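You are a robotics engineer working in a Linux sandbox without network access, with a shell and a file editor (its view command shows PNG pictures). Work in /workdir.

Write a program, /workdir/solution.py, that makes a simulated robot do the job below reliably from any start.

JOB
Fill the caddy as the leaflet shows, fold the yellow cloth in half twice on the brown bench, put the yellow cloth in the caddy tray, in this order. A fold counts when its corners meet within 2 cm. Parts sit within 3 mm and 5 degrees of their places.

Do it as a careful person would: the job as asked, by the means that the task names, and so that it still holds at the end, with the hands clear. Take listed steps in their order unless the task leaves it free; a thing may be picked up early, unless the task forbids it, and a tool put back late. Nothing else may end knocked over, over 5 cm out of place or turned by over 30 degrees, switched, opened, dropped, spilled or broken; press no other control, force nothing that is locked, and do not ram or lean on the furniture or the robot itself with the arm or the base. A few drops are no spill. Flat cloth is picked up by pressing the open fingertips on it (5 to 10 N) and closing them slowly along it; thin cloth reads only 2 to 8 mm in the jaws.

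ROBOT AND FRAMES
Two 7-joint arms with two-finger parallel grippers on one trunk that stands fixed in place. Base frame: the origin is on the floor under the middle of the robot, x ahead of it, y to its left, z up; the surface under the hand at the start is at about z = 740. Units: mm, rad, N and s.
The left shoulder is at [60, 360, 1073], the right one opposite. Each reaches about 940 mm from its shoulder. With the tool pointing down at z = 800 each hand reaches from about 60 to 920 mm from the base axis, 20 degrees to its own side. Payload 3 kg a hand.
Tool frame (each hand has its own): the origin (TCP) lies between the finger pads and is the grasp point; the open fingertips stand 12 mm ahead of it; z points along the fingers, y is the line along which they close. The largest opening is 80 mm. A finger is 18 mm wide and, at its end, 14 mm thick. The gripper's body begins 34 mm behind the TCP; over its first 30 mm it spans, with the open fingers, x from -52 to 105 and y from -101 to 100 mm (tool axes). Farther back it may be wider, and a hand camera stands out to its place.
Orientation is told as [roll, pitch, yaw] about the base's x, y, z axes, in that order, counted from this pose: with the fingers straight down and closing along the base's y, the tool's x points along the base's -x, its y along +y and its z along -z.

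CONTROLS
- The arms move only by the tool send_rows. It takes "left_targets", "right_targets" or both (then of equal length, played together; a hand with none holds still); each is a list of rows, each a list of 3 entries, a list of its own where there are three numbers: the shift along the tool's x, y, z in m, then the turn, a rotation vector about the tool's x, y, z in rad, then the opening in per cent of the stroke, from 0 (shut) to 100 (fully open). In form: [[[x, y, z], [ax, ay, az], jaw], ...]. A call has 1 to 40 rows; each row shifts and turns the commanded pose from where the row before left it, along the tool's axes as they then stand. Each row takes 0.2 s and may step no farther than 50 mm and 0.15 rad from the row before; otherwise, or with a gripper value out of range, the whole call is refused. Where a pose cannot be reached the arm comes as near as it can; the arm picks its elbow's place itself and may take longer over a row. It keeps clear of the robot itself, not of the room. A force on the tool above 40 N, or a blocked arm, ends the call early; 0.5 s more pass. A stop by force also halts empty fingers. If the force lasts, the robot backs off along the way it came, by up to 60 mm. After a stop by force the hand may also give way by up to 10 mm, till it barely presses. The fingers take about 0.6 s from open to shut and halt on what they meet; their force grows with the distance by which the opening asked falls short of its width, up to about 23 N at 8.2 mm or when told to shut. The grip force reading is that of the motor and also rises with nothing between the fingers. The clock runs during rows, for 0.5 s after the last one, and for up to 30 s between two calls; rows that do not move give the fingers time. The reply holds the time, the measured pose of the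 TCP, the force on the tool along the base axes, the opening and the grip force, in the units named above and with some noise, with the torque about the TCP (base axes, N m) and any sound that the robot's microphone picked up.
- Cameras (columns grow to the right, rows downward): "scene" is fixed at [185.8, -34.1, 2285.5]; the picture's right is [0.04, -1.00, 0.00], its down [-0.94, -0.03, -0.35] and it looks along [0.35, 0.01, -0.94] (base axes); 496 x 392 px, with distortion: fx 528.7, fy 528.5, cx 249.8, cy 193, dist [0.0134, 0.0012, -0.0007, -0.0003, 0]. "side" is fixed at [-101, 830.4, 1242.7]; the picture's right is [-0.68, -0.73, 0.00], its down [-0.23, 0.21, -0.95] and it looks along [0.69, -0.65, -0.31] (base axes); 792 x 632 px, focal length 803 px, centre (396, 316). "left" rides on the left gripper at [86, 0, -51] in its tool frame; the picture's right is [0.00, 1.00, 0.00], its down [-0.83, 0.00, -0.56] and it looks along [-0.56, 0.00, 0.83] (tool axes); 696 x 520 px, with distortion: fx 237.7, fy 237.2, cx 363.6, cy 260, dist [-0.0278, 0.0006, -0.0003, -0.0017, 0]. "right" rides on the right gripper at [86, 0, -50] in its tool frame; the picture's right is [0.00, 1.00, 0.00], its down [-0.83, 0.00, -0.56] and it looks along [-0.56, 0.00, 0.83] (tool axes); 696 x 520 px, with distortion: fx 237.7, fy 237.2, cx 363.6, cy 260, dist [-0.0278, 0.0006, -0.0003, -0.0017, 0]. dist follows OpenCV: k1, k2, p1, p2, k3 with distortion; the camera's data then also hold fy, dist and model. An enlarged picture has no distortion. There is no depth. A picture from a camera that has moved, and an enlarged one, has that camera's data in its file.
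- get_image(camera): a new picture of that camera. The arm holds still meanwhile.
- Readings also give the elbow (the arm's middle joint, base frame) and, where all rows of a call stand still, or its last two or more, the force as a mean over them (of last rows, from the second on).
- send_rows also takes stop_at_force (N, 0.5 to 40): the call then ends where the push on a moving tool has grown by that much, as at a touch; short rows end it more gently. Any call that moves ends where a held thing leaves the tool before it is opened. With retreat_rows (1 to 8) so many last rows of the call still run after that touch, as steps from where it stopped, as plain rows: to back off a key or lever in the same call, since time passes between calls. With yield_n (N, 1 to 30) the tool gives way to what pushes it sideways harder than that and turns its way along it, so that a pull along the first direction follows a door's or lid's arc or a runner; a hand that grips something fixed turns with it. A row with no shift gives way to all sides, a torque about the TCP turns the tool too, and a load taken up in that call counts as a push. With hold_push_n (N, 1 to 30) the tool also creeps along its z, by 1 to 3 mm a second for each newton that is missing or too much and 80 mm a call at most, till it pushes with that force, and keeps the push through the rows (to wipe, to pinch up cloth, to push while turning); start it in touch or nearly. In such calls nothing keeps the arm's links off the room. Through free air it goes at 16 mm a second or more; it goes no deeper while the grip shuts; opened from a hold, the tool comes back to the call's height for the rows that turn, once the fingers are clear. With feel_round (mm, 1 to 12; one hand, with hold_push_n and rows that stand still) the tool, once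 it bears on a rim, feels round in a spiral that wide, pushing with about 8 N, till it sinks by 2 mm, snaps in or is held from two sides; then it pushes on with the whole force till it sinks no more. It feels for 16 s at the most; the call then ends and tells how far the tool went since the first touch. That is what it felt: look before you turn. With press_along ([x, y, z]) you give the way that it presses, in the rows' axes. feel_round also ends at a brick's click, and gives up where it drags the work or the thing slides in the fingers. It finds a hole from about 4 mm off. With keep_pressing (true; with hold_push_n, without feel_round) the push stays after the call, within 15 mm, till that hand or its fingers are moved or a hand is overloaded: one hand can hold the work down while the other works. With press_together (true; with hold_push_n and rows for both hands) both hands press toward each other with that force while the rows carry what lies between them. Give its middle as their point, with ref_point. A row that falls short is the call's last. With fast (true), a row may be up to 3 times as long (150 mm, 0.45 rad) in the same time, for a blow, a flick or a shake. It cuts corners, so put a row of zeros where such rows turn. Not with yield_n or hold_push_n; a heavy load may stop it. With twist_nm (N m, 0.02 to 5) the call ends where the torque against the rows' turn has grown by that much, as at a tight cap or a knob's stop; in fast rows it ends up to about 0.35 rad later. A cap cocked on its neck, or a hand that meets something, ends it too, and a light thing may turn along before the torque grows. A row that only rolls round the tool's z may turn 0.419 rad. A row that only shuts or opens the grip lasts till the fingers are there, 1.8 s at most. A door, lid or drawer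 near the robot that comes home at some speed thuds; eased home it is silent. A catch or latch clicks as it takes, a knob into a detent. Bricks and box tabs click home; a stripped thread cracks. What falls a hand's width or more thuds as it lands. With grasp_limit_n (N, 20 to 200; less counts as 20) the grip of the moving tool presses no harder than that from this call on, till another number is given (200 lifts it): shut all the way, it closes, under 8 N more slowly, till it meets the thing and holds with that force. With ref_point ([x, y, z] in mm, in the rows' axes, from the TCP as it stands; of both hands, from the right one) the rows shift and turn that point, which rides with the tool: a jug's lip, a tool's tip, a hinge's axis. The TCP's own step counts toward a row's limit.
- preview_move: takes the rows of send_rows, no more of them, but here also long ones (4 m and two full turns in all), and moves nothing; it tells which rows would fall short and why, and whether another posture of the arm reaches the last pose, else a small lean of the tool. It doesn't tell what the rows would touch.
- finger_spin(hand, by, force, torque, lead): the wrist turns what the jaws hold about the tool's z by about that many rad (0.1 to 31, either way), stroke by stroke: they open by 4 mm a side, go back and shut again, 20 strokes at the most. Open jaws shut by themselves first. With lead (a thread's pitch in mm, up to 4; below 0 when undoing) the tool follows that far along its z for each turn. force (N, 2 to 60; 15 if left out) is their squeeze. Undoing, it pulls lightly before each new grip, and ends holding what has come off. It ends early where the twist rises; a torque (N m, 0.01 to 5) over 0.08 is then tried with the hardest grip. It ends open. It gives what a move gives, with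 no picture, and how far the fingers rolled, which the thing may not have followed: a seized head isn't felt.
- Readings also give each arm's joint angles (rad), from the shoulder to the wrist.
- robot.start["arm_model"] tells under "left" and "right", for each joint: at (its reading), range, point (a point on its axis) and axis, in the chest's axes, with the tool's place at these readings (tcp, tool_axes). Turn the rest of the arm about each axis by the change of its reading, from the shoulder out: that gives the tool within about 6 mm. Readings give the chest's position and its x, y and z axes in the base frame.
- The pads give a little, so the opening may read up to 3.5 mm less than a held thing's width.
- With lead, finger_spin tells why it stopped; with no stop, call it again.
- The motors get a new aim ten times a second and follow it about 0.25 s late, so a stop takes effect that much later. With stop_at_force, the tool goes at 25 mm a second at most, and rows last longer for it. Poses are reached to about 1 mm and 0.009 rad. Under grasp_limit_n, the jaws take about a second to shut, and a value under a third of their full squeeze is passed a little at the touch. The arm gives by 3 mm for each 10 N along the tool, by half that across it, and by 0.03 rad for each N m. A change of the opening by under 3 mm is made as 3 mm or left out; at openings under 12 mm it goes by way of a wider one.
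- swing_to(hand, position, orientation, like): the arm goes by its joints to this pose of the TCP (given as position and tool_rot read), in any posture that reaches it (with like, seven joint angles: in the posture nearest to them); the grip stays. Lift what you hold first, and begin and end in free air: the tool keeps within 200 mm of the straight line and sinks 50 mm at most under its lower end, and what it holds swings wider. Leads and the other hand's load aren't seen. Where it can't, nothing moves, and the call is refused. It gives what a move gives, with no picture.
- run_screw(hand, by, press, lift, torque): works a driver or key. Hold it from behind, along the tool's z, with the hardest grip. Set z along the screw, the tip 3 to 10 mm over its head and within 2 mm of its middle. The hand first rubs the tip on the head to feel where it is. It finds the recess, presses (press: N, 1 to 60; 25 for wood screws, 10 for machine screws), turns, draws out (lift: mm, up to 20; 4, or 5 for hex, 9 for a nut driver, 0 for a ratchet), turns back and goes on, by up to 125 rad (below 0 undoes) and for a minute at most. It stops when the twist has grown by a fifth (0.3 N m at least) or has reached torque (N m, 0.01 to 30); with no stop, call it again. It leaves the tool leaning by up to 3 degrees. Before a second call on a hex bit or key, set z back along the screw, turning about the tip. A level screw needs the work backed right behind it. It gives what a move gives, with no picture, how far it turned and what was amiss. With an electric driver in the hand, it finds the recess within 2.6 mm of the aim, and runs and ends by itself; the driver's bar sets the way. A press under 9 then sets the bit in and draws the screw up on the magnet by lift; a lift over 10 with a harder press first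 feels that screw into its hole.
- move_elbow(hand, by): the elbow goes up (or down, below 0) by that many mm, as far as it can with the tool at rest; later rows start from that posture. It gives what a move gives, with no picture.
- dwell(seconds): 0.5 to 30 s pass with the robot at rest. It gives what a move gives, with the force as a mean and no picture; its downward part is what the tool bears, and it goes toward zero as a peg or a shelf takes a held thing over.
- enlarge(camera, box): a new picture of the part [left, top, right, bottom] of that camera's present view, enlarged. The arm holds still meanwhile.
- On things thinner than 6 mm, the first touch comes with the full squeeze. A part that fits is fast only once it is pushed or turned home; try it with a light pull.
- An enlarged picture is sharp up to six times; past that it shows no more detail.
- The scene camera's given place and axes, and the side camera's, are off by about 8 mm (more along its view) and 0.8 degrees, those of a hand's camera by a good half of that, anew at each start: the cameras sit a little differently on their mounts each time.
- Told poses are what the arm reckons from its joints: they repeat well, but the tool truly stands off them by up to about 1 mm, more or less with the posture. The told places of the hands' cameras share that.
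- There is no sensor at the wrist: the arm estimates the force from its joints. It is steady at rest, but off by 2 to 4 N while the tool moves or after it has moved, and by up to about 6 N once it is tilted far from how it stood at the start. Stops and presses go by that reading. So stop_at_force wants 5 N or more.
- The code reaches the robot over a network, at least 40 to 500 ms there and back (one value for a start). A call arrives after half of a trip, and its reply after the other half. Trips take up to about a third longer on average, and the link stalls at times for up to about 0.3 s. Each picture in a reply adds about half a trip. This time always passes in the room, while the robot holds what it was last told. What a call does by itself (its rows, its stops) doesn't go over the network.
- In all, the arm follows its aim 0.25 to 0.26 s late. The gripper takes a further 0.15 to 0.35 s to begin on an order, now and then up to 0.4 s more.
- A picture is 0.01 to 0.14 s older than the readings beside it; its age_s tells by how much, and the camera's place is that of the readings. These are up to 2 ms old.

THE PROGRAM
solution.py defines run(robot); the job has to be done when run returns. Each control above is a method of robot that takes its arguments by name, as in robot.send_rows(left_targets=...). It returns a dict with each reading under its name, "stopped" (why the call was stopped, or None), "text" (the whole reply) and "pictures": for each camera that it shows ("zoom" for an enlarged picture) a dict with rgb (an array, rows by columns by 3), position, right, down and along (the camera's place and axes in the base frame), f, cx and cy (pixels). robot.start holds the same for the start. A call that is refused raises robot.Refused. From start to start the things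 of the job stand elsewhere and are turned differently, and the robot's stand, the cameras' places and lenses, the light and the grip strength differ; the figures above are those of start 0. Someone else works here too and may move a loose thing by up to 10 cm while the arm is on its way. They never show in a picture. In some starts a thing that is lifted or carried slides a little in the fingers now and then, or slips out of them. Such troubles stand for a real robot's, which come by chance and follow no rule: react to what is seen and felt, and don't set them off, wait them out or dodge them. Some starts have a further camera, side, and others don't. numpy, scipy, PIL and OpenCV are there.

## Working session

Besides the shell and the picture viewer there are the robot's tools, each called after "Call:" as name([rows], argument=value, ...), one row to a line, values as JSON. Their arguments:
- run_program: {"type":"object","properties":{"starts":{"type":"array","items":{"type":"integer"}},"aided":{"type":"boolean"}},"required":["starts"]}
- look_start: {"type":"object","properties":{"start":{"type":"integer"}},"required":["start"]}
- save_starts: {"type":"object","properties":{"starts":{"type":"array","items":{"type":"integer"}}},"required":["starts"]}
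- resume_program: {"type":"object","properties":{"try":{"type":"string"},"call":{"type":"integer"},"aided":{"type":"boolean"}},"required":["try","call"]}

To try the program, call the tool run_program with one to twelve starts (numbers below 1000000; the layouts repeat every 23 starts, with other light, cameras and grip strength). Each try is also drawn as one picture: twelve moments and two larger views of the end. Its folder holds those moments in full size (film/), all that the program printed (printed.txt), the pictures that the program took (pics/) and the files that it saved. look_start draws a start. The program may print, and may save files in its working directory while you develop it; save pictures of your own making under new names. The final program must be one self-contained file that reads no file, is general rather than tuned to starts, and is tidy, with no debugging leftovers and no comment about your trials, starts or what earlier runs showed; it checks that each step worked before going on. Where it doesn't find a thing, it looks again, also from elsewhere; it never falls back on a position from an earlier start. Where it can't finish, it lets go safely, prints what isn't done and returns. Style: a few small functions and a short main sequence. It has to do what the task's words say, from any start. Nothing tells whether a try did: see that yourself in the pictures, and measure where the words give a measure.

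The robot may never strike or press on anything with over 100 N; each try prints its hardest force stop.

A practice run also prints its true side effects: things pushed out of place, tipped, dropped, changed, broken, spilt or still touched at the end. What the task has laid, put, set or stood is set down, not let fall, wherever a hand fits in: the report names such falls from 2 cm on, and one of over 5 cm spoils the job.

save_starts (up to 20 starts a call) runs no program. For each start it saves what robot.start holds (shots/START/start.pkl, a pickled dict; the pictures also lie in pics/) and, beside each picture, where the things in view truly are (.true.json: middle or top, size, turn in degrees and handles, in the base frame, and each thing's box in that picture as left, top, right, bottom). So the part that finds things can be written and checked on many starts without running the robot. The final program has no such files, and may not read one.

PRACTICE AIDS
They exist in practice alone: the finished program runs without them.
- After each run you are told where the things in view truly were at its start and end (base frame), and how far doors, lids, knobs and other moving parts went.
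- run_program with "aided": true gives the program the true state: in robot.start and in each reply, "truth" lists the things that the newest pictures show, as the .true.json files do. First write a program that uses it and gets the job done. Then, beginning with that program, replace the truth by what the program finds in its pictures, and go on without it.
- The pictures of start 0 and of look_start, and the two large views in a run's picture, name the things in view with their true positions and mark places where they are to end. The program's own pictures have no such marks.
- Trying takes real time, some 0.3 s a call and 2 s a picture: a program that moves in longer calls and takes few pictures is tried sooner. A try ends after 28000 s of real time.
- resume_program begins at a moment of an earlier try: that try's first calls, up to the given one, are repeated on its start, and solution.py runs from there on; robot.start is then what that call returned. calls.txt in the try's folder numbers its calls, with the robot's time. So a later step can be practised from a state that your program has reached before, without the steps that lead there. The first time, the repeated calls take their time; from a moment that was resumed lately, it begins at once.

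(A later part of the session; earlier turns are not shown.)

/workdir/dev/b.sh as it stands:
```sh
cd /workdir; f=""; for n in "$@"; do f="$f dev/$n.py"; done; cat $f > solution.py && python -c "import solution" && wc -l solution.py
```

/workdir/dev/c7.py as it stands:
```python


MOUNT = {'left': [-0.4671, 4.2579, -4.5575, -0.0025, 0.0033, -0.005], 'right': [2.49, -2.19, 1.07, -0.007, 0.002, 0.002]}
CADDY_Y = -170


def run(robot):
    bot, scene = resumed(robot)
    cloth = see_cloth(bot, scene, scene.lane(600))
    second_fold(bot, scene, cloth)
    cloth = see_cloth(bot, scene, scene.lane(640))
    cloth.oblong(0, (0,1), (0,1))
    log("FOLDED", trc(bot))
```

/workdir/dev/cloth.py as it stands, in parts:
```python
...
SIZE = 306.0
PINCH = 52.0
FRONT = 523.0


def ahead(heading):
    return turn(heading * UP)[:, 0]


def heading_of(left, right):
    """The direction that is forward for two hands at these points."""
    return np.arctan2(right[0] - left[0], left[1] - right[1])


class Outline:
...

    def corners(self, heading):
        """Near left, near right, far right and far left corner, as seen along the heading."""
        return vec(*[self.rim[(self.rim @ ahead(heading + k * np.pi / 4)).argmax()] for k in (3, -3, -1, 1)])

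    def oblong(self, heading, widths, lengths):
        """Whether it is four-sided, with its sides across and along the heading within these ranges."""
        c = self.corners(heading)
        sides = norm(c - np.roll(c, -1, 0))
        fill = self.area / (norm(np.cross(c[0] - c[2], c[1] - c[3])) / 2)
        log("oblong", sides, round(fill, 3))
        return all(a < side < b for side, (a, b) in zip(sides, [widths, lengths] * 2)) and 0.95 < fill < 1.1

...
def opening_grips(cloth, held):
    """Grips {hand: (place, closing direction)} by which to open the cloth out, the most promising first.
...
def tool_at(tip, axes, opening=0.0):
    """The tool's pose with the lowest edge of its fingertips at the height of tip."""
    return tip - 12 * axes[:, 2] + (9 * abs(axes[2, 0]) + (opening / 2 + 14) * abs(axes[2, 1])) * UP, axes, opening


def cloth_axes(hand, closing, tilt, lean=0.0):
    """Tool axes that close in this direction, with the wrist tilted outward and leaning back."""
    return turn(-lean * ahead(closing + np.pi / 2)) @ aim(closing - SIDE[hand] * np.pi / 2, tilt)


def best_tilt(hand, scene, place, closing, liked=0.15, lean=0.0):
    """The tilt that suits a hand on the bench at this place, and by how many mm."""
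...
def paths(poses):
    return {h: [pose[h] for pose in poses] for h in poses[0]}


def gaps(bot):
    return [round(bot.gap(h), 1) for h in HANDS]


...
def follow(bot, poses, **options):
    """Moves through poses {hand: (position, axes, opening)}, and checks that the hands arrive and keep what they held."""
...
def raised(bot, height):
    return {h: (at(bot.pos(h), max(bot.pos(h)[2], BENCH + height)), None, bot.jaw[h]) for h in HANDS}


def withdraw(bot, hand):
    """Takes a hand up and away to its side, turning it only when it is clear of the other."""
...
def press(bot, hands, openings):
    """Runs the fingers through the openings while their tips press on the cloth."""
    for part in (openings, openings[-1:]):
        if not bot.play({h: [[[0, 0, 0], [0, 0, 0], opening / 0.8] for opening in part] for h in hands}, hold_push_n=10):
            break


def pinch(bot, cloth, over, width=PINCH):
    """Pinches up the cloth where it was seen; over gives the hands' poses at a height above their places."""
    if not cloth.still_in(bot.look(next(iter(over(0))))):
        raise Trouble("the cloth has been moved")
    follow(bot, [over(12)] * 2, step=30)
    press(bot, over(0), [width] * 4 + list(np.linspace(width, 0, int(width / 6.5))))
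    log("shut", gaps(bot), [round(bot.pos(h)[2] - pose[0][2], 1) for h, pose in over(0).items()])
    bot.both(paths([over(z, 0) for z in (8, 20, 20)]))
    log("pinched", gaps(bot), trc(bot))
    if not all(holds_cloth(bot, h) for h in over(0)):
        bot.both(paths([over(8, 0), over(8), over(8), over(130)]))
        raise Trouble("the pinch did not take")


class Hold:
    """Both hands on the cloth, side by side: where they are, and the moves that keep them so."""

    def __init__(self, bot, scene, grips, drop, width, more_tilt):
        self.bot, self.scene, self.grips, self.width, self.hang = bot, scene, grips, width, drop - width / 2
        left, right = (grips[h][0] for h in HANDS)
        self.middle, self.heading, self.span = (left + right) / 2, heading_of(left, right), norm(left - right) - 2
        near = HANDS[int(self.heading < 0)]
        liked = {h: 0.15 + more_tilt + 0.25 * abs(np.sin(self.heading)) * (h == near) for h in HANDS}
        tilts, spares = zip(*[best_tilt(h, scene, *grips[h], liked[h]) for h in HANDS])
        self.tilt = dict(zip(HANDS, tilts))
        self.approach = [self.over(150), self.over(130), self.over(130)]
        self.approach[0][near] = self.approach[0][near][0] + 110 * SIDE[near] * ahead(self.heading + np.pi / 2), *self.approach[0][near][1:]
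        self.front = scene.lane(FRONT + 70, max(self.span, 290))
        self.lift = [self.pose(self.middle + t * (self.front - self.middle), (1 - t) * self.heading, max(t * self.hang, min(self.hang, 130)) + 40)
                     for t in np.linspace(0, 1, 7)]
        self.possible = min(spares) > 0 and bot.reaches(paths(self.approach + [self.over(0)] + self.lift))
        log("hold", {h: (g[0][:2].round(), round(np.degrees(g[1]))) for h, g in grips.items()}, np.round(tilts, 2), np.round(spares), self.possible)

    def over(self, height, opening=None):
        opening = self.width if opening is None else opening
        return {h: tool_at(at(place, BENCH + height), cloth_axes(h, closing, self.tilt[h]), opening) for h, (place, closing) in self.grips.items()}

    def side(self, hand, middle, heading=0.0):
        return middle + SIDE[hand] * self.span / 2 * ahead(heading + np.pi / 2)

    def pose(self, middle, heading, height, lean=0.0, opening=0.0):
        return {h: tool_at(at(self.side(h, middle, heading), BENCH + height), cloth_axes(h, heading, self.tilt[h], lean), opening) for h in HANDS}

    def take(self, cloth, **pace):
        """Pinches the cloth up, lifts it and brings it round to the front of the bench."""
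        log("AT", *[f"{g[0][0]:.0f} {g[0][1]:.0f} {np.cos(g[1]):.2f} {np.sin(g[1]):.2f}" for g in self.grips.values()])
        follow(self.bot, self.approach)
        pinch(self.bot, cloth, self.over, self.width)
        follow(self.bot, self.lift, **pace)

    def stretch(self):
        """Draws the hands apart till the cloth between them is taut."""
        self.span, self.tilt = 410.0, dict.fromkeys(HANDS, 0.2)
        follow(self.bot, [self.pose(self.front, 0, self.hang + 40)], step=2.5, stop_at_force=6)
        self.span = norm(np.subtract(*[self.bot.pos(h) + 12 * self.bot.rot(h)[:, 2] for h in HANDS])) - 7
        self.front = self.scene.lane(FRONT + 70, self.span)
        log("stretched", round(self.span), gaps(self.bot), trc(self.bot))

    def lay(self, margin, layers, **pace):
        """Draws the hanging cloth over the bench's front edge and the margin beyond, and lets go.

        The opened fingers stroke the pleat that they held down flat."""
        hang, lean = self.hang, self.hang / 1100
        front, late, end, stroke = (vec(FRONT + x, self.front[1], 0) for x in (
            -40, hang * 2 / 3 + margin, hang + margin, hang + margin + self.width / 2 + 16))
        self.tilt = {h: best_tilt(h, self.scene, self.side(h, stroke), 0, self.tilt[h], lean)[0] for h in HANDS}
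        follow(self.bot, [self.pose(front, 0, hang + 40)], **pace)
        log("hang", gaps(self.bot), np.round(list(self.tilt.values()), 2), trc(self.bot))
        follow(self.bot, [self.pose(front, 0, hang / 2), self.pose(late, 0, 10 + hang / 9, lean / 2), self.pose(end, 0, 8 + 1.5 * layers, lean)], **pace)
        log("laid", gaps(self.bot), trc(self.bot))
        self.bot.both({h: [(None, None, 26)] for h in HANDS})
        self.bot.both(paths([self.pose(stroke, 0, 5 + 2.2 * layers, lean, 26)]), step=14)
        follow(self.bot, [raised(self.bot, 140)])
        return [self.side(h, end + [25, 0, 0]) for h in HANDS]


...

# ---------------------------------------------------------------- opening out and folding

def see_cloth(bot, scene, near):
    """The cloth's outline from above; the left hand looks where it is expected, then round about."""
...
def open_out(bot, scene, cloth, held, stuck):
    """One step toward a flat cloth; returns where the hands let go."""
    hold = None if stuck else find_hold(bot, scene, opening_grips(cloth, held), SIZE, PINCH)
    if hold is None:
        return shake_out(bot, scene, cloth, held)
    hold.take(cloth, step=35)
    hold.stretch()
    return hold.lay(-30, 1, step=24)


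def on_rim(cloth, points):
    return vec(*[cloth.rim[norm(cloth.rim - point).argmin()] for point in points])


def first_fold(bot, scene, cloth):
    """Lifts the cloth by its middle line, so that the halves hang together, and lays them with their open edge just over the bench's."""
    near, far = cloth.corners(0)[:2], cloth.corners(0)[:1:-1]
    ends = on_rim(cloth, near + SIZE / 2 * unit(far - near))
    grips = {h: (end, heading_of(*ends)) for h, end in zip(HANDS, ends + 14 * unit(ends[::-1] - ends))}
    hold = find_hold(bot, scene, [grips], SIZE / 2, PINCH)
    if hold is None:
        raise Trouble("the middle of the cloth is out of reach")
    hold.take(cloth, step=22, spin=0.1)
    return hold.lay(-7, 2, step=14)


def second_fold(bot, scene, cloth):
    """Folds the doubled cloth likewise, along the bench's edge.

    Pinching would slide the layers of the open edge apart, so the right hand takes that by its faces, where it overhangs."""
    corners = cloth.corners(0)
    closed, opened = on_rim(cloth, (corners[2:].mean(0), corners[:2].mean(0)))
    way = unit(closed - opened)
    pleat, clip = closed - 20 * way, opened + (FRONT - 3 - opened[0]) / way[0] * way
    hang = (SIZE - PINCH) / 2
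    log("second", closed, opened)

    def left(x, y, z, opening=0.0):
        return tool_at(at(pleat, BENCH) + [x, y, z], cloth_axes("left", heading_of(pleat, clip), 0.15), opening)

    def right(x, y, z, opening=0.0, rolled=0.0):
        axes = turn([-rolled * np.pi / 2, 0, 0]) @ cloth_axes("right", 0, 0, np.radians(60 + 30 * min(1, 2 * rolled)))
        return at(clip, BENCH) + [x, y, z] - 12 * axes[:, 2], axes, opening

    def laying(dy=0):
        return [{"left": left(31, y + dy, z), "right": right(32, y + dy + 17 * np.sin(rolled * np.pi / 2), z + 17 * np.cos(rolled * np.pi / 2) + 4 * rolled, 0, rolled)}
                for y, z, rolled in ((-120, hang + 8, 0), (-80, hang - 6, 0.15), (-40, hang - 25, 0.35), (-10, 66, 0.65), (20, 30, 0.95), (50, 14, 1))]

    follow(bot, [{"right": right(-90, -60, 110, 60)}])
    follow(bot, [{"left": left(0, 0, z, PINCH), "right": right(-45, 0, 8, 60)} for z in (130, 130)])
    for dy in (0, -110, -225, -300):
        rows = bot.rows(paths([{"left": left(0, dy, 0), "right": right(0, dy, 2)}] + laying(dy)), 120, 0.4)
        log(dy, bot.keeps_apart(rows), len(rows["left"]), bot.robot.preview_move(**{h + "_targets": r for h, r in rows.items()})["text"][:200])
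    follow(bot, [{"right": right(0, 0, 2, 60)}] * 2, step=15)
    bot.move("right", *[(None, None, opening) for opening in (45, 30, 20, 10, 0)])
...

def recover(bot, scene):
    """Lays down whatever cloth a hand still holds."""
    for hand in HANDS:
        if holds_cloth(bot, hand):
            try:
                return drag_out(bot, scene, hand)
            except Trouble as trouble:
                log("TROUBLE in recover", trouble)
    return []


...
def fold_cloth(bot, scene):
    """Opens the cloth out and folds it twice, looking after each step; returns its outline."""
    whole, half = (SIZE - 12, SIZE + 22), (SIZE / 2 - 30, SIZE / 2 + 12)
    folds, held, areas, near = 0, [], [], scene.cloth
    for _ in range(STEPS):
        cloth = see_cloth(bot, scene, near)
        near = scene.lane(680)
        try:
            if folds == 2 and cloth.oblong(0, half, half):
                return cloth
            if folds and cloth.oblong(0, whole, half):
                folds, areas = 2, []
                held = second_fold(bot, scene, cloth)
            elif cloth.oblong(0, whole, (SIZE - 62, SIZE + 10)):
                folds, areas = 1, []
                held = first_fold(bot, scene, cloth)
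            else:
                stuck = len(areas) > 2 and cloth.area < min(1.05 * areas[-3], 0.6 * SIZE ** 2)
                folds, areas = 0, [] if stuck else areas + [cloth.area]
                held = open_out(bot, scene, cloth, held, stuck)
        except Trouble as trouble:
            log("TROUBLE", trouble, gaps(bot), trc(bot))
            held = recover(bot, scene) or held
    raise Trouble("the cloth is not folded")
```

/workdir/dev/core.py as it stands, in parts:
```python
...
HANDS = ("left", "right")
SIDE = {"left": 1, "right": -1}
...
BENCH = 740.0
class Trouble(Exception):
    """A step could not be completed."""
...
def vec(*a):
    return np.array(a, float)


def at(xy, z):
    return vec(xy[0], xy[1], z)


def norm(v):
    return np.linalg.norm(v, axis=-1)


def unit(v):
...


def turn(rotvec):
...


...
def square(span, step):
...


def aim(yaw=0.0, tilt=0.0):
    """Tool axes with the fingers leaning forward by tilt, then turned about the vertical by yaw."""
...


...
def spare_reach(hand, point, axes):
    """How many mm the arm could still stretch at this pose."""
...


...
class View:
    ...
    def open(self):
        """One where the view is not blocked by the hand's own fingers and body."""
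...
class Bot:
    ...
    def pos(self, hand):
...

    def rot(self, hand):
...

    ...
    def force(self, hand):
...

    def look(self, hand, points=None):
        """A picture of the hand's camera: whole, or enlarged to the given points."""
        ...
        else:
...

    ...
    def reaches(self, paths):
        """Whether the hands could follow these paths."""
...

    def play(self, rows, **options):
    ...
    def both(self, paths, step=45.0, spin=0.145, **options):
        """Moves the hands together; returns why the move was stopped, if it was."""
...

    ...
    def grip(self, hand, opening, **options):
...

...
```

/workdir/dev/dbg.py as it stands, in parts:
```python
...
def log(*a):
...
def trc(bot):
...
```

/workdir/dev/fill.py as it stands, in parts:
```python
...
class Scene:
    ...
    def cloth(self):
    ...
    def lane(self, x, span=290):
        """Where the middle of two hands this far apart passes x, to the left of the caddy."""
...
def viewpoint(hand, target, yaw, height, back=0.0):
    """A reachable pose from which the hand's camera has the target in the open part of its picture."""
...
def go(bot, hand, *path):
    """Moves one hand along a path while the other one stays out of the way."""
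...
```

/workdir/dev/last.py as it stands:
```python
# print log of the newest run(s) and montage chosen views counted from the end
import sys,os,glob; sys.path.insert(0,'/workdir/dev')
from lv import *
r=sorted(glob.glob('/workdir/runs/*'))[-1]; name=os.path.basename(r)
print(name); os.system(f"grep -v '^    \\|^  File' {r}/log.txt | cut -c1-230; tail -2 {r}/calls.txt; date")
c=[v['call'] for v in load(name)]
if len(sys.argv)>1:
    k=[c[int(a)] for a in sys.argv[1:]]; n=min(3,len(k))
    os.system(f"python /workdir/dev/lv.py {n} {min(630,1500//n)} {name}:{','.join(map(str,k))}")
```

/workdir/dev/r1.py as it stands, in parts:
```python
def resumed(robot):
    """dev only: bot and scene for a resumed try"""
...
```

```bash
cd /workdir; python - <<'EOF'
s=open('dev/cloth.py').read()
a=s.index("class Hold:"); b=s.index("# ---------------------------------------------------------------- opening out and folding")
s=s[:a]+'''class Hold:
    """One hand on the cloth, or both side by side: where they are, and the moves that keep them so.

    grips gives each hand's place and closing direction, and hang how far the cloth will hang below the fingertips."""

    def __init__(self, bot, scene, grips, hang, tilt, lane=None):
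        self.bot, self.scene, self.grips, self.hang = bot, scene, grips, hang
        places, closings = zip(*grips.values())
        self.middle, self.span = np.mean(places, 0), max(norm(places[0] - places[-1]) - 2, 0)
        self.heading = heading_of(*places) if self.span else closings[0]
        near = HANDS[int(self.heading < 0)]
        tilts, spares = zip(*[best_tilt(h, scene, *grips[h], tilt + 0.25 * abs(np.sin(self.heading)) * (h == near)) for h in grips])
        self.tilt = dict(zip(grips, tilts))
        self.approach = [self.over(150), self.over(130), self.over(130)]
        if self.span:
            self.approach[0][near] = self.approach[0][near][0] + 110 * SIDE[near] * ahead(self.heading + np.pi / 2), *self.approach[0][near][1:]
        self.front = scene.lane(FRONT + 70, max(self.span, 290)) if lane is None else vec(FRONT + 70, lane, BENCH)
        self.lift = [self.pose(self.middle + t * (self.front - self.middle), (1 - t) * self.heading, max(t * hang, min(hang, 180)) + 40)
                     for t in np.linspace(0, 1, 7)]
        self.possible = min(spares) > 0 and bot.reaches(paths(self.approach + [self.over(0)] + self.lift))
        log("hold", {h: (g[0][:2].round(), round(np.degrees(g[1]))) for h, g in grips.items()}, np.round(tilts, 2), np.round(spares), self.possible)

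    def over(self, height, opening=PINCH):
        return {h: tool_at(at(place, BENCH + height), cloth_axes(h, closing, self.tilt[h]), opening) for h, (place, closing) in self.grips.items()}

    def side(self, hand, middle, heading=0.0):
        return middle + SIDE[hand] * self.span / 2 * ahead(heading + np.pi / 2)

    def pose(self, middle, heading, height, lean=0.0, opening=0.0):
        return {h: tool_at(at(self.side(h, middle, heading), BENCH + height), cloth_axes(h, heading, tilt, lean), opening) for h, tilt in self.tilt.items()}

    def take(self, cloth, **pace):
        """Pinches the cloth up, lifts it and brings it round to the front of the bench."""
        log("AT", *[f"{g[0][0]:.0f} {g[0][1]:.0f} {np.cos(g[1]):.2f} {np.sin(g[1]):.2f}" for g in self.grips.values()])
        follow(self.bot, self.approach)
        pinch(self.bot, cloth, self.over)
        follow(self.bot, self.lift, **pace)

    def stretch(self):
        """Draws the hands apart till the cloth between them is taut."""
        self.span, self.tilt = 410.0, dict.fromkeys(HANDS, 0.2)
        follow(self.bot, [self.pose(self.front, 0, self.hang + 40)], step=2.5, stop_at_force=6)
        self.span = norm(np.subtract(*[self.bot.pos(h) + 12 * self.bot.rot(h)[:, 2] for h in HANDS])) - 7
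        self.front = self.scene.lane(FRONT + 70, self.span)
        log("stretched", round(self.span), gaps(self.bot), trc(self.bot))

    def lay(self, margin, thickness, **pace):
        """Draws the hanging cloth over the bench's front edge and the margin beyond, and lets go.

        The opened fingers stroke the pleat that they held down flat."""
        hang, lean = self.hang, self.hang / 1100
        front, late, end, stroke = (vec(FRONT + x, self.front[1], 0) for x in (
            -40, hang * 2 / 3 + margin, hang + margin, hang + margin + PINCH / 2 + 16))
        self.tilt = {h: best_tilt(h, self.scene, self.side(h, stroke), 0, tilt, lean)[0] for h, tilt in self.tilt.items()}
        follow(self.bot, [self.pose(front, 0, hang + 40)], **pace)
        log("hang", gaps(self.bot), np.round(list(self.tilt.values()), 2), trc(self.bot))
        follow(self.bot, [self.pose(front, 0, hang / 2), self.pose(late, 0, 10 + hang / 9, lean / 2), self.pose(end, 0, 8 + thickness / 3, lean)], **pace)
        log("laid", gaps(self.bot), trc(self.bot))
        self.bot.both({h: [(None, None, 26)] for h in self.grips})
        self.bot.both(paths([self.pose(stroke, 0, thickness, lean, 26)]), step=14)
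        follow(self.bot, [raised(self.bot, 140)])
        return [self.side(h, end + [25, 0, 0]) for h in self.grips]


def find_hold(bot, scene, choices, hang, tilts=(0.15, 0.35), lane=None):
    """A hold with the first of these grips that the hands can take, or None."""
    holds = (Hold(bot, scene, grips, hang, tilt, lane) for grips in choices for tilt in tilts)
    return next((hold for hold in holds if hold.possible), None)


'''+s[b:]
s=s.replace("find_hold(bot, scene, opening_grips(cloth, held), SIZE, PINCH)","find_hold(bot, scene, opening_grips(cloth, held), SIZE - PINCH / 2)")
s=s.replace("return hold.lay(-30, 1, step=24)","return hold.lay(-30, 7, step=24)")
s=s.replace("def pinch(bot, cloth, over, width=PINCH):","def pinch(bot, cloth, over):").replace("[width] * 4 + list(np.linspace(width, 0, int(width / 6.5)))","[PINCH] * 4 + list(np.linspace(PINCH, 0, 8))")
a=s.index("def first_fold"); b=s.index("def recover")
s=s[:a]+'''def first_fold(bot, scene, cloth):
    """Lifts the cloth by its middle line with both hands, so that the halves hang together, and lays them down."""
    near, far = cloth.corners(0)[:2], cloth.corners(0)[:1:-1]
    ends = on_rim(cloth, near + SIZE / 2 * unit(far - near))
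    grips = {h: (end, heading_of(*ends)) for h, end in zip(HANDS, ends + 14 * unit(ends[::-1] - ends))}
    hold = find_hold(bot, scene, [grips], (SIZE - PINCH) / 2)
    if hold is None:
        raise Trouble("the middle of the cloth is out of reach")
    hold.take(cloth, step=22, spin=0.1)
    return hold.lay(35, 9.5, step=14)


def second_fold(bot, scene, cloth):
    """Lifts the doubled cloth by the middle of its crease, where a pinch takes both layers, and lays it down within the right hand's reach."""
    corners = cloth.corners(0)
    closed, opened = on_rim(cloth, (corners[2:].mean(0), corners[:2].mean(0)))
    grips = {"left": (closed + 20 * unit(opened - closed), heading_of(closed, opened))}
    hold = find_hold(bot, scene, [grips], 175, (0.0, 0.2, 0.35), max(scene.caddy[1] + 280, 30))
    if hold is None:
        raise Trouble("the crease is out of reach")
    hold.take(cloth, step=18, spin=0.1)
    return hold.lay(0, 20, step=14)


def stow(bot, scene, cloth):
    """Takes the folded cloth by its far edge and draws it out on the tray's floor.

    The finger on top stands still and holds the layers in place while the other one turns the edge up."""
    heading = np.radians((cv2.minAreaRect(cloth.rim[:, :2].astype(np.float32))[2] + 45) % 90 - 45)
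    corners = cloth.corners(heading)
    heading = heading_of(corners[3], corners[2])
    edge = on_rim(cloth, [corners[2:].mean(0)])[0]
    w, out = 56, 12
    inner = edge - (w - out) * ahead(heading)
    tilt, spare = best_tilt("right", scene, edge, heading, 0.15, -0.08)
    log("stow", np.degrees(heading), edge, tilt, spare)
    axes = cloth_axes("right", heading, tilt, -0.08)

    def over(z, opening=w):
        return {"right": tool_at(at(inner + opening / 2 * ahead(heading), BENCH + z), axes, opening)}

    def peek():
        bot.look("left", bot.pos("right") + vec((120, 120, 30), (-120, -120, -160), (-120, 120, -160), (120, -120, 30)))

    follow(bot, [{"left": (vec(700, edge[1] + 330, 880), aim(-np.pi / 2, 0.6), 80)}] * 2)
    follow(bot, [over(150)] * 2)
    follow(bot, [over(14)] * 2, step=30)
    press(bot, ["right"], [w] * 5)
    log("pressed", bot.pos("right") - over(0)["right"][0], bot.force("right"), trc(bot))
    peek()
    n = 10
    shift = (axes.T @ (-w / 2 / n * ahead(heading)) / 1000).tolist()
    bot.play({"right": [[shift, [0, 0, 0], o / 0.8] for o in np.linspace(w, 0, n + 1)[1:]]}, hold_push_n=8)
    bot.grip("right", 0)
    log("shut", gaps(bot), bot.pos("right") - over(0, 0)["right"][0], bot.force("right"), trc(bot))
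    peek()
    follow(bot, [over(20, 0), {"right": (over(170, 0)["right"][0] - 20 * ahead(heading), axes, 0)}], step=15)
    log("hang", gaps(bot), trc(bot))
    peek()
    floor = scene.caddy + [60, 0, -20]

    def lay(x, z, lean, opening=0.0):
        return {"right": tool_at(floor + [x, 0, z], cloth_axes("right", 0, tray_tilt, lean), opening)}

    tray_tilt = 0.1
    follow(bot, [{"right": (at(bot.pos("right"), BENCH + 230), None, 0)}, lay(-20, 215, 0.1), lay(-72, 190, 0.1)], step=20, spin=0.1)
    follow(bot, [{"left": (vec(700, floor[1] + 370, 930), aim(-np.pi / 2 + 0.2, 0.6), 80)}] * 2)
    log("hang", gaps(bot), trc(bot))
    peek()
    follow(bot, [lay(-72, 140, 0.1), lay(-40, 105, 0.15), lay(52, 14, 0.3)], step=10)
    log("laid", gaps(bot), trc(bot))
    peek()
    bot.grip("right", 26)
    follow(bot, [lay(70, 30, 0.3, 26), lay(50, 150, 0.3, 26)], step=12)
    withdraw(bot, "left")
    follow(bot, [{"right": viewpoint("right", floor - [30, 0, 0], 0.0, 1040)}] * 2)
    bot.look("right", floor + square(130, 130))
    log("END", trc(bot))


'''+s[b:]
open('dev/cloth.py','w').write(s)
s=open('dev/c7.py').read()
s=s.replace('''    cloth = see_cloth(bot, scene, scene.lane(640))''','''    cloth = see_cloth(bot, scene, vec(640, 60, BENCH))''')+"    stow(bot, scene, cloth)\n"
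open('dev/c7.py','w').write(s)
EOF
sh dev/b.sh core items fill cloth r1 c7 dbg
```

```text
1473 solution.py
```

Call:
resume_program(try="runs/017_start1", call=92, aided=true)

```text
start 1: the program ran to its end; ended at 262 s after 39 calls; force stops 0; side effects: ck oil on the floor; ck brush on the floor; ck pen on the floor; ck filler on the floor; ck graphite on the floor; picture: runs/027_start1/film.png
truly, at the start (base frame, mm): door oil bottle middle [587.0, 335.0, 790.0], turned 36.0 degrees; round wax brush middle [849.0, 415.0, 800.0], turned -83.0 degrees; touch-up pen middle [739.0, 313.0, 796.0], turned -101.0 degrees; small wax tin middle [785.0, 642.0, 761.0], turned 128.0 degrees; filler stick middle [945.0, 463.0, 779.0], turned -108.0 degrees; lock graphite puffer middle [665.0, 331.0, 788.0], turned -121.0 degrees; yellow cloth middle [746.0, 227.0, 760.0], its own corners [[691.0, 232.0, 741.0], [744.0, 120.0, 741.0], [753.0, 212.0, 796.0], [802.0, 356.0, 741.0]], 25% lying open; brown bench top [871.0, 150.0, 740.0], turned -90.0 degrees; caddy tray top [790.0, -170.0, 748.0], turned -90.0 degrees; plywood caddy middle [730.0, -170.0, 762.0], turned -90.0 degrees
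truly, at the end (base frame, mm): door oil bottle middle [292.0, 572.0, 20.0], turned 84.0 degrees; round wax brush middle [481.0, 565.0, 11.0], turned -88.0 degrees; small wax tin middle [785.0, 642.0, 761.0], turned 128.0 degrees; yellow cloth middle [787.0, -174.0, 756.0], its own corners [[731.0, -200.0, 752.0], [764.0, -202.0, 749.0], [704.0, -252.0, 749.0], [701.0, -243.0, 749.0]], 27% lying open; brown bench top [871.0, 150.0, 740.0], turned -90.0 degrees; caddy tray top [790.0, -170.0, 748.0], turned -90.0 degrees; plywood caddy middle [730.0, -170.0, 762.0], turned -90.0 degrees
```

```bash
cd /workdir; python dev/last.py -7 -6 -5 -4 -3 -2 -1
```

```text
[184 c4] SEEN 0.55 True TRUE [[552, 66, 741], [550, 69, 754], [553, 384, 742], [556, 383, 741]] open 0.51 top 754.0
[184 c4] hold {'left': (([685., 224.]), -91)} [0.] [18] True
[184 c4] AT 685 224 -0.02 -1.00
[190 c6] still 1.0 790
[195 c8] shut [4.2, 79.8] [(2.0)]
[196 c9] pinched [4.2, 79.8] TRUE [[568, 75, 741], [566, 78, 754], [564, 376, 742], [567, 375, 741]] open 0.46 top 773.0
[205 c11] hang [4.2, 79.8] [0.] TRUE [[517, 45, 783], [536, 37, 796], [502, 42, 785], [515, 46, 782]] open 0.11 top 974.0
[211 c12] laid [4.5, 79.8] TRUE [[607, 78, 741], [667, 72, 741], [527, 55, 742], [524, 60, 741]] open 0.23 top 776.0
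[218 c18] SEEN 0.27 True TRUE [[607, 78, 741], [667, 72, 741], [527, 54, 742], [524, 59, 741]] open 0.25 top 770.0
[218 c18] oblong [133.03 165.37 158.55 157.91] 1.064
[218 c18] FOLDED TRUE [[607, 78, 741], [667, 72, 741], [527, 54, 742], [524, 59, 741]] open 0.25 top 770.0
[218 c18] stow -22.569903349735213 [711.37  50.96 742.  ] 5.551115123125783e-16 6.148100492761017
[230 c22] pressed [-0.48  0.46  0.18] [-3.4 -1.6  9.7] TRUE [[607, 78, 741], [667, 72, 740], [530, 51, 742], [526, 58, 741]] open 0.25 top 769.0
[233 c25] shut [80.1, 8.7] [0.18 0.12 2.92] [2.9 0.4 6.4] TRUE [[599, 76, 741], [650, 75, 740], [520, 41, 743], [516, 47, 741]] open 0.24 top 768.0
[236 c27] hang [80.1, 7.3] TRUE [[647, 26, 765], [663, 10, 774], [615, -2, 775], [628, 18, 757]] open 0.09 top 924.0
[243 c30] hang [80.1, 7.3] TRUE [[733, -211, 798], [754, -221, 806], [716, -251, 802], [721, -232, 787]] open 0.07 top 959.0
[249 c32] laid [80.1, 7.3] TRUE [[732, -200, 754], [764, -202, 749], [706, -253, 750], [703, -243, 749]] open 0.25 top 790.0
[262 c38] END TRUE [[731, -200, 752], [764, -202, 749], [704, -252, 749], [701, -243, 749]] open 0.27 top 773.0
[262 c38] real 283
130 262.1 s send_rows
131 262.2 s enlarge
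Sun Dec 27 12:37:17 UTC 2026
027_start1
```

View /workdir/dev/m.png

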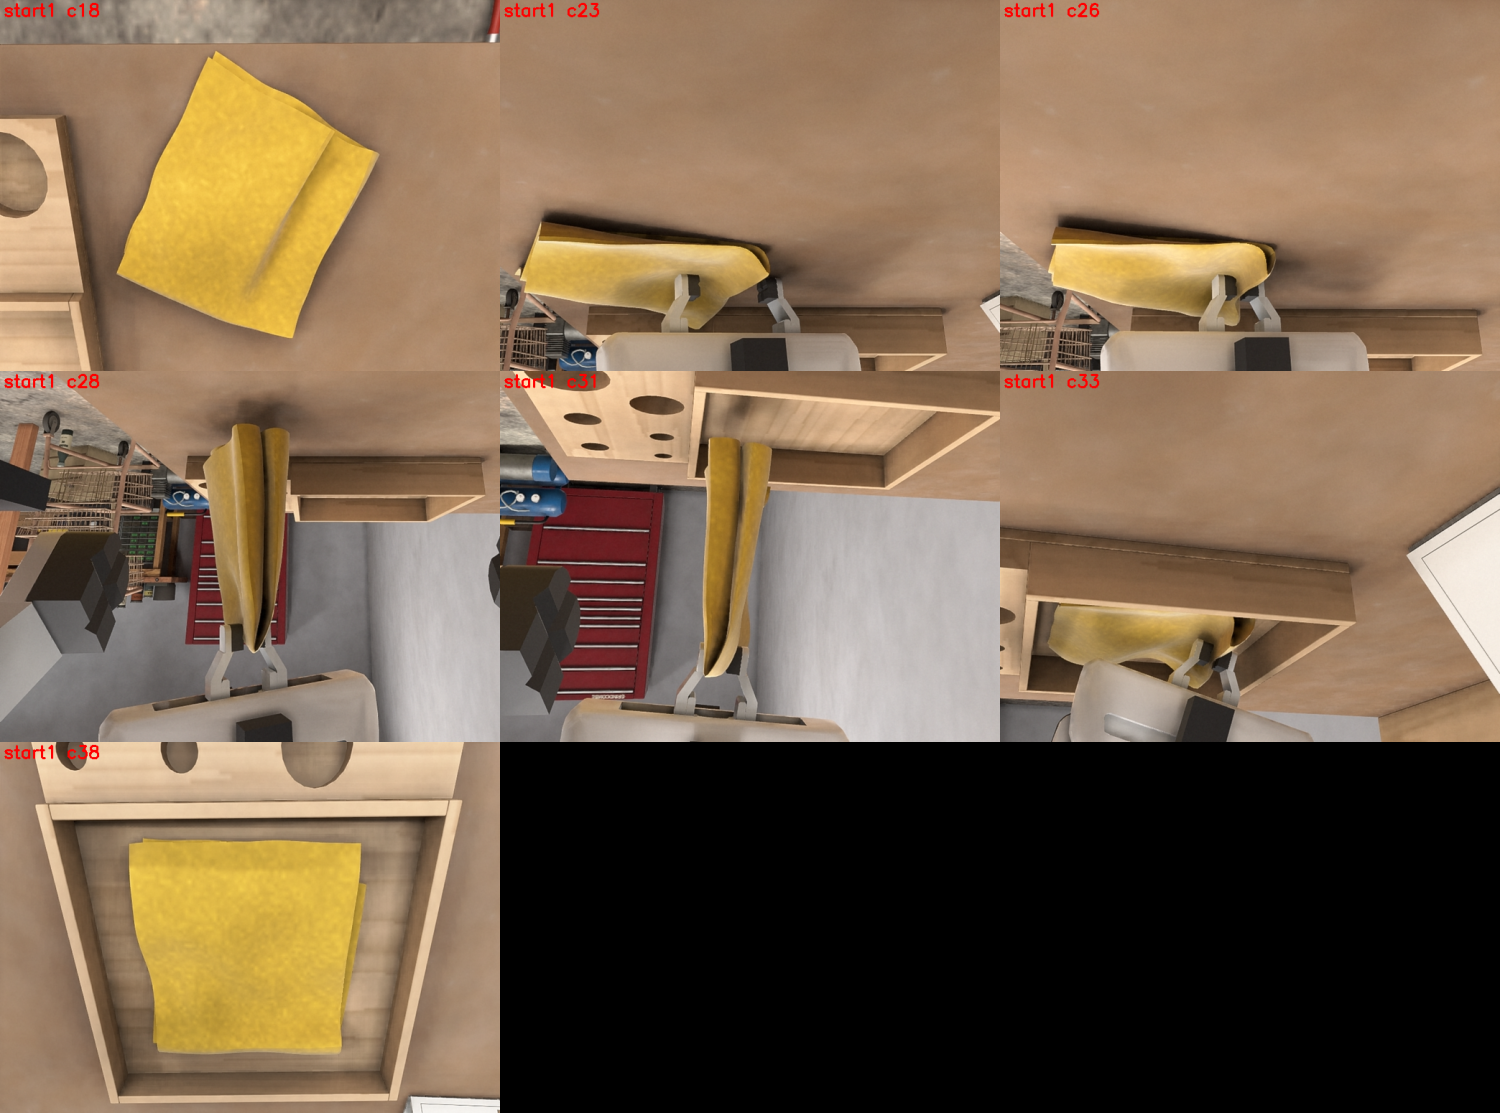

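```bash
cd /workdir
python - <<'EOF'
s=open('dev/cloth.py').read()
s=s.replace("""            -40, hang * 2 / 3 + margin,""","""            -80, hang * 2 / 3 + margin,""")
s=s.replace("follow(self.bot, [self.pose(front, 0, hang + 40)], **pace)","follow(self.bot, [self.pose(front, 0, hang + 40)] * 4, **pace)")
s=s.replace("follow(self.bot, [self.pose(front, 0, hang / 2), self.pose(late","follow(self.bot, [self.pose(front, 0, hang / 2 + 10), self.pose(late")
open('dev/cloth.py','w').write(s)
EOF
sh dev/b.sh core items fill cloth r1 c7 dbg
```

```text
1473 solution.py
```

Call:
resume_program(try="runs/017_start1", call=92, aided=true)

```text
start 1: the program ran to its end; ended at 271 s after 39 calls; force stops 0; side effects: ck oil on the floor; ck brush on the floor; ck pen on the floor; ck filler on the floor; ck graphite on the floor; picture: runs/028_start1/film.png
truly, at the start (base frame, mm): door oil bottle middle [587.0, 335.0, 790.0], turned 36.0 degrees; round wax brush middle [849.0, 415.0, 800.0], turned -83.0 degrees; touch-up pen middle [739.0, 313.0, 796.0], turned -101.0 degrees; small wax tin middle [785.0, 642.0, 761.0], turned 128.0 degrees; filler stick middle [945.0, 463.0, 779.0], turned -108.0 degrees; lock graphite puffer middle [665.0, 331.0, 788.0], turned -121.0 degrees; yellow cloth middle [746.0, 227.0, 760.0], its own corners [[691.0, 232.0, 741.0], [744.0, 120.0, 741.0], [753.0, 212.0, 796.0], [802.0, 356.0, 741.0]], 25% lying open; brown bench top [871.0, 150.0, 740.0], turned -90.0 degrees; caddy tray top [790.0, -170.0, 748.0], turned -90.0 degrees; plywood caddy middle [730.0, -170.0, 762.0], turned -90.0 degrees
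truly, at the end (base frame, mm): door oil bottle middle [292.0, 572.0, 20.0], turned 84.0 degrees; round wax brush middle [481.0, 565.0, 11.0], turned -88.0 degrees; small wax tin middle [785.0, 642.0, 761.0], turned 128.0 degrees; yellow cloth middle [786.0, -173.0, 755.0], its own corners [[709.0, -233.0, 749.0], [740.0, -218.0, 749.0], [698.0, -242.0, 749.0], [697.0, -231.0, 749.0]], 26% lying open; brown bench top [871.0, 150.0, 740.0], turned -90.0 degrees; caddy tray top [790.0, -170.0, 748.0], turned -90.0 degrees; plywood caddy middle [730.0, -170.0, 762.0], turned -90.0 degrees
```

```bash
cd /workdir; python dev/last.py -7 -1
```

```text
[184 c4] SEEN 0.55 True TRUE [[552, 66, 741], [550, 69, 754], [553, 384, 742], [556, 383, 741]] open 0.51 top 754.0
[184 c4] hold {'left': (([685., 224.]), -92)} [0.] [18] True
[184 c4] AT 685 224 -0.04 -1.00
[190 c6] still 1.0 786
[201 c8] shut [8.4, 79.8] [(2.0)]
[202 c9] pinched [4.2, 79.8] TRUE [[567, 76, 741], [565, 79, 754], [563, 376, 742], [566, 375, 741]] open 0.46 top 774.0
[212 c11] hang [4.5, 79.8] [0.] TRUE [[465, 31, 787], [475, 17, 799], [451, 36, 789], [463, 31, 786]] open 0.1 top 974.0
[219 c12] laid [4.5, 79.8] TRUE [[536, 34, 742], [544, 18, 741], [529, 34, 746], [528, 34, 744]] open 0.25 top 776.0
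[226 c18] SEEN 0.29 True TRUE [[536, 33, 742], [543, 18, 741], [530, 33, 746], [528, 34, 744]] open 0.26 top 771.0
[226 c18] oblong [154.23 167.75 164.31 154.71] 1.054
[226 c18] FOLDED TRUE [[536, 33, 742], [543, 18, 741], [530, 33, 746], [528, 34, 744]] open 0.26 top 771.0
[226 c18] stow -17.810673612496263 [715.22  50.82 742.  ] 5.551115123125783e-16 7.06820327364807
[238 c22] pressed [ 0.2   0.78 -0.12] [-1.8 -1.3  8.8] TRUE [[536, 33, 742], [543, 18, 741], [531, 33, 746], [528, 34, 744]] open 0.26 top 771.0
[242 c25] shut [79.5, 8.4] [1.16 0.71 1.82] [ 2.9 -0.3  6.6] TRUE [[526, 29, 742], [535, 14, 741], [520, 27, 745], [518, 29, 744]] open 0.25 top 765.0
[246 c27] hang [79.5, 6.4] TRUE [[639, 11, 758], [656, 12, 759], [637, 10, 763], [628, 16, 755]] open 0.08 top 923.0
[253 c30] hang [79.5, 6.2] TRUE [[722, -228, 789], [739, -223, 791], [713, -240, 795], [709, -225, 786]] open 0.07 top 959.0
[258 c32] laid [79.5, 6.2] TRUE [[710, -233, 749], [740, -218, 749], [698, -242, 749], [697, -231, 749]] open 0.24 top 787.0
[271 c38] END TRUE [[709, -233, 749], [740, -218, 749], [698, -242, 749], [697, -231, 749]] open 0.26 top 782.0
[271 c38] real 274
130 270.8 s send_rows
131 270.9 s enlarge
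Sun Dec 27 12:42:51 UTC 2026
028_start1
```

View /workdir/dev/m.png

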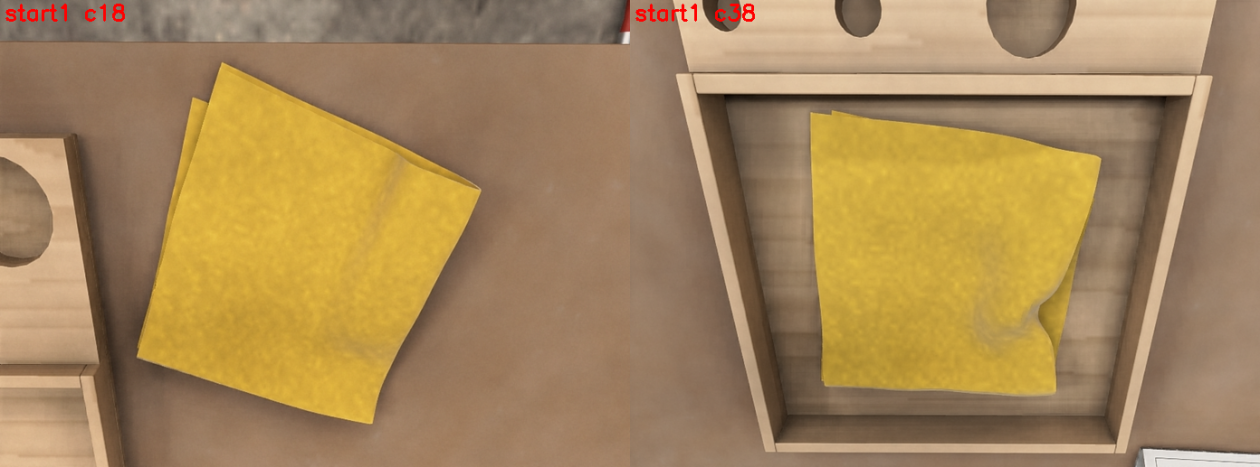

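```bash
cd /workdir
python - <<'EOF'
s=open('dev/cloth.py').read()
a=s.index("def stow"); b=s.index("def recover")
s=s[:a]+'''def stow(bot, scene, cloth):
    """Takes the folded cloth by its far edge and draws it over the tray's left wall onto the tray's floor.

    The finger on top stands still and holds the layers in place while the other one turns the edge up."""
    corners = cloth.corners(cloth.heading())
    heading, edge = heading_of(corners[3], corners[2]), on_rim(cloth, [corners[2:].mean(0)])[0]
    tray, width = scene.caddy + scene.caddy_axes @ TRAY, 56.0

    def pose(tip, closing, tilt, lean, opening=0.0):
        return {"right": tool_at(tip, turn(-lean * ahead(closing + np.pi / 2)) @ aim(closing - np.pi / 2, -tilt), opening)}

    def over(height, opening=width):
        return pose(at(edge + (12 - width + opening / 2) * ahead(heading), BENCH + height), heading, tilt, -0.08, opening)

    def into(y, z, lean, opening=0.0):
        return pose(tray + [0, y, z], 1.5 * np.pi, tilt, lean, opening)

    for tilt in np.arange(0.1, 0.6, 0.05):
        if min(spare_reach("right", *p["right"][:2]) for p in (over(0), over(220), into(175, 200, -0.2), into(-60, 14, 0.15))) > 12:
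            break
    log("stow", np.degrees(heading), edge, tilt)

    def peek():
        bot.look("left", bot.pos("right") + vec((120, 120, 30), (-120, -120, -160), (-120, 120, -160), (120, -120, 30)))

    follow(bot, [{"left": (vec(560, edge[1] + 400, 960), aim(-np.pi / 2 + 0.4, 0.6), 80)}] * 2)
    follow(bot, [over(150)] * 2)
    follow(bot, [over(14)] * 2, step=30)
    press(bot, ["right"], [width] * 5)
    shift = (bot.rot("right").T @ ahead(heading) * -width / 20000).tolist()
    bot.play({"right": [[shift, [0, 0, 0], opening / 0.8] for opening in np.linspace(width, 0, 11)[1:]]}, hold_push_n=8)
    bot.grip("right", 0)
    log("shut", gaps(bot), bot.pos("right") - over(0, 0)["right"][0], bot.force("right"), trc(bot))
    follow(bot, [over(20, 0), {"right": (over(210, 0)["right"][0] - 20 * ahead(heading), None, 0)}], step=15)
    log("hang", gaps(bot), trc(bot))
    follow(bot, [into(175, 205, -0.2)] * 4, step=20, spin=0.12)
    log("hang", gaps(bot), trc(bot))
    peek()
    follow(bot, [into(175, 165, -0.2), into(130, 130, -0.1), into(70, 85, 0)], step=12)
    peek()
    follow(bot, [into(-10, 35, 0.1), into(-55, 14, 0.15)], step=12)
    log("laid", gaps(bot), trc(bot))
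    peek()
    bot.grip("right", 26)
    follow(bot, [into(-68, 30, 0.15, 26), into(-60, 150, 0.15, 26)], step=12)
    withdraw(bot, "left")
    follow(bot, [{"right": viewpoint("right", tray + [20, 0, 0], np.pi, 1000, 60)}] * 2)
    bot.look("right", tray + square(130, 130))
    log("END", trc(bot))


'''+s[b:]
s=s.replace("FRONT = 523.0\n","FRONT = 523.0\nTRAY = vec(60, 0, -20)\n")
s=s.replace('''    def corners(self, heading):''','''    def heading(self):
        """How far its sides are turned from the base's axes."""
        return np.radians((cv2.minAreaRect(self.rim[:, :2].astype(np.float32))[2] + 45) % 90 - 45)

    def corners(self, heading):''')
s=s.replace("near + SIZE / 2 * unit(far - near)","near + (SIZE / 2 - 4) * unit(far - near)")
s=s.replace("if folds == 2 and cloth.oblong(0, half, half):","if folds == 2 and cloth.oblong(cloth.heading(), half, half):")
s=s.replace("(SIZE / 2 - 30, SIZE / 2 + 12)","(SIZE / 2 - 30, SIZE / 2 + 20)").replace("0.95 < fill < 1.1","0.95 < fill < 1.13")
s=s.replace("return hold.lay(0, 20, step=14)","return hold.lay(12, 20, step=14)")
s=s.replace("""                held = second_fold(bot, scene, cloth)
""","""                held = second_fold(bot, scene, cloth)
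                near = held[0] - [70, 50, 0]
""")
open('dev/cloth.py','w').write(s)
EOF
cat > dev/c10.py <<'EOF'


MOUNT = {'left': [-0.4671, 4.2579, -4.5575, -0.0025, 0.0033, -0.005], 'right': [2.49, -2.19, 1.07, -0.007, 0.002, 0.002]}
CADDY_Y = -170


def run(robot):
    bot, scene = resumed(robot)
    stow(bot, scene, see_cloth(bot, scene, vec(640, 60, BENCH)))
EOF
sh dev/b.sh core items fill cloth r1 c10 dbg; sed -n 108,112p runs/028_start1/calls.txt
```

```text
1469 solution.py
108 222.5 s send_rows
109 225.9 s send_rows
110 225.9 s get_image
111 226.2 s enlarge
112 230.2 s send_rows
```

Call:
resume_program(try="runs/028_start1", call=110, aided=true)

```text
start 1: the program ran to its end; ended at 275 s after 23 calls; force stops 0; side effects: ck oil on the floor; ck brush on the floor; ck pen on the floor; ck filler on the floor; ck graphite on the floor; picture: runs/029_start1/film.png
truly, at the start (base frame, mm): door oil bottle middle [587.0, 335.0, 790.0], turned 36.0 degrees; round wax brush middle [849.0, 415.0, 800.0], turned -83.0 degrees; touch-up pen middle [739.0, 313.0, 796.0], turned -101.0 degrees; small wax tin middle [785.0, 642.0, 761.0], turned 128.0 degrees; filler stick middle [945.0, 463.0, 779.0], turned -108.0 degrees; lock graphite puffer middle [665.0, 331.0, 788.0], turned -121.0 degrees; yellow cloth middle [746.0, 227.0, 760.0], its own corners [[691.0, 232.0, 741.0], [744.0, 120.0, 741.0], [753.0, 212.0, 796.0], [802.0, 356.0, 741.0]], 25% lying open; brown bench top [871.0, 150.0, 740.0], turned -90.0 degrees; caddy tray top [790.0, -170.0, 748.0], turned -90.0 degrees; plywood caddy middle [730.0, -170.0, 762.0], turned -90.0 degrees
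truly, at the end (base frame, mm): door oil bottle middle [292.0, 572.0, 20.0], turned 84.0 degrees; round wax brush middle [481.0, 565.0, 11.0], turned -88.0 degrees; small wax tin middle [785.0, 642.0, 761.0], turned 128.0 degrees; yellow cloth middle [786.0, -166.0, 752.0], its own corners [[722.0, -89.0, 751.0], [723.0, -92.0, 749.0], [709.0, -88.0, 751.0], [721.0, -81.0, 752.0]], 28% lying open; brown bench top [871.0, 150.0, 740.0], turned -90.0 degrees; caddy tray top [790.0, -170.0, 748.0], turned -90.0 degrees; plywood caddy middle [730.0, -170.0, 762.0], turned -90.0 degrees
```

```bash
cd /workdir; python dev/last.py -4 -3 -2 -1
```

```text
[227 c4] SEEN 0.29 True TRUE [[536, 33, 742], [543, 18, 741], [530, 33, 746], [528, 34, 744]] open 0.26 top 771.0
[227 c4] stow -17.936056848667132 [715.1   50.59 742.  ] 0.1
[243 c10] shut [79.5, 7.3] [1.52 2.89 2.28] [ 2.7 -0.8  6.8] TRUE [[527, 25, 742], [537, 11, 741], [523, 24, 746], [520, 25, 744]] open 0.25 top 768.0
[248 c11] hang [79.5, 5.6] TRUE [[641, 6, 800], [656, 6, 801], [631, 0, 807], [628, 10, 797]] open 0.07 top 966.0
[258 c13] hang [79.5, 4.8] TRUE [[727, 4, 809], [745, -7, 808], [721, 4, 814], [725, 14, 805]] open 0.09 top 974.0
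[265 c17] laid [79.5, 4.8] TRUE [[723, -88, 750], [723, -92, 749], [710, -83, 750], [721, -81, 752]] open 0.25 top 786.0
[275 c23] END TRUE [[722, -89, 751], [723, -92, 749], [709, -88, 751], [721, -81, 752]] open 0.28 top 772.0
[275 c23] real 164
132 275.2 s send_rows
133 275.3 s enlarge
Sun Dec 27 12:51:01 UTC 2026
029_start1
```

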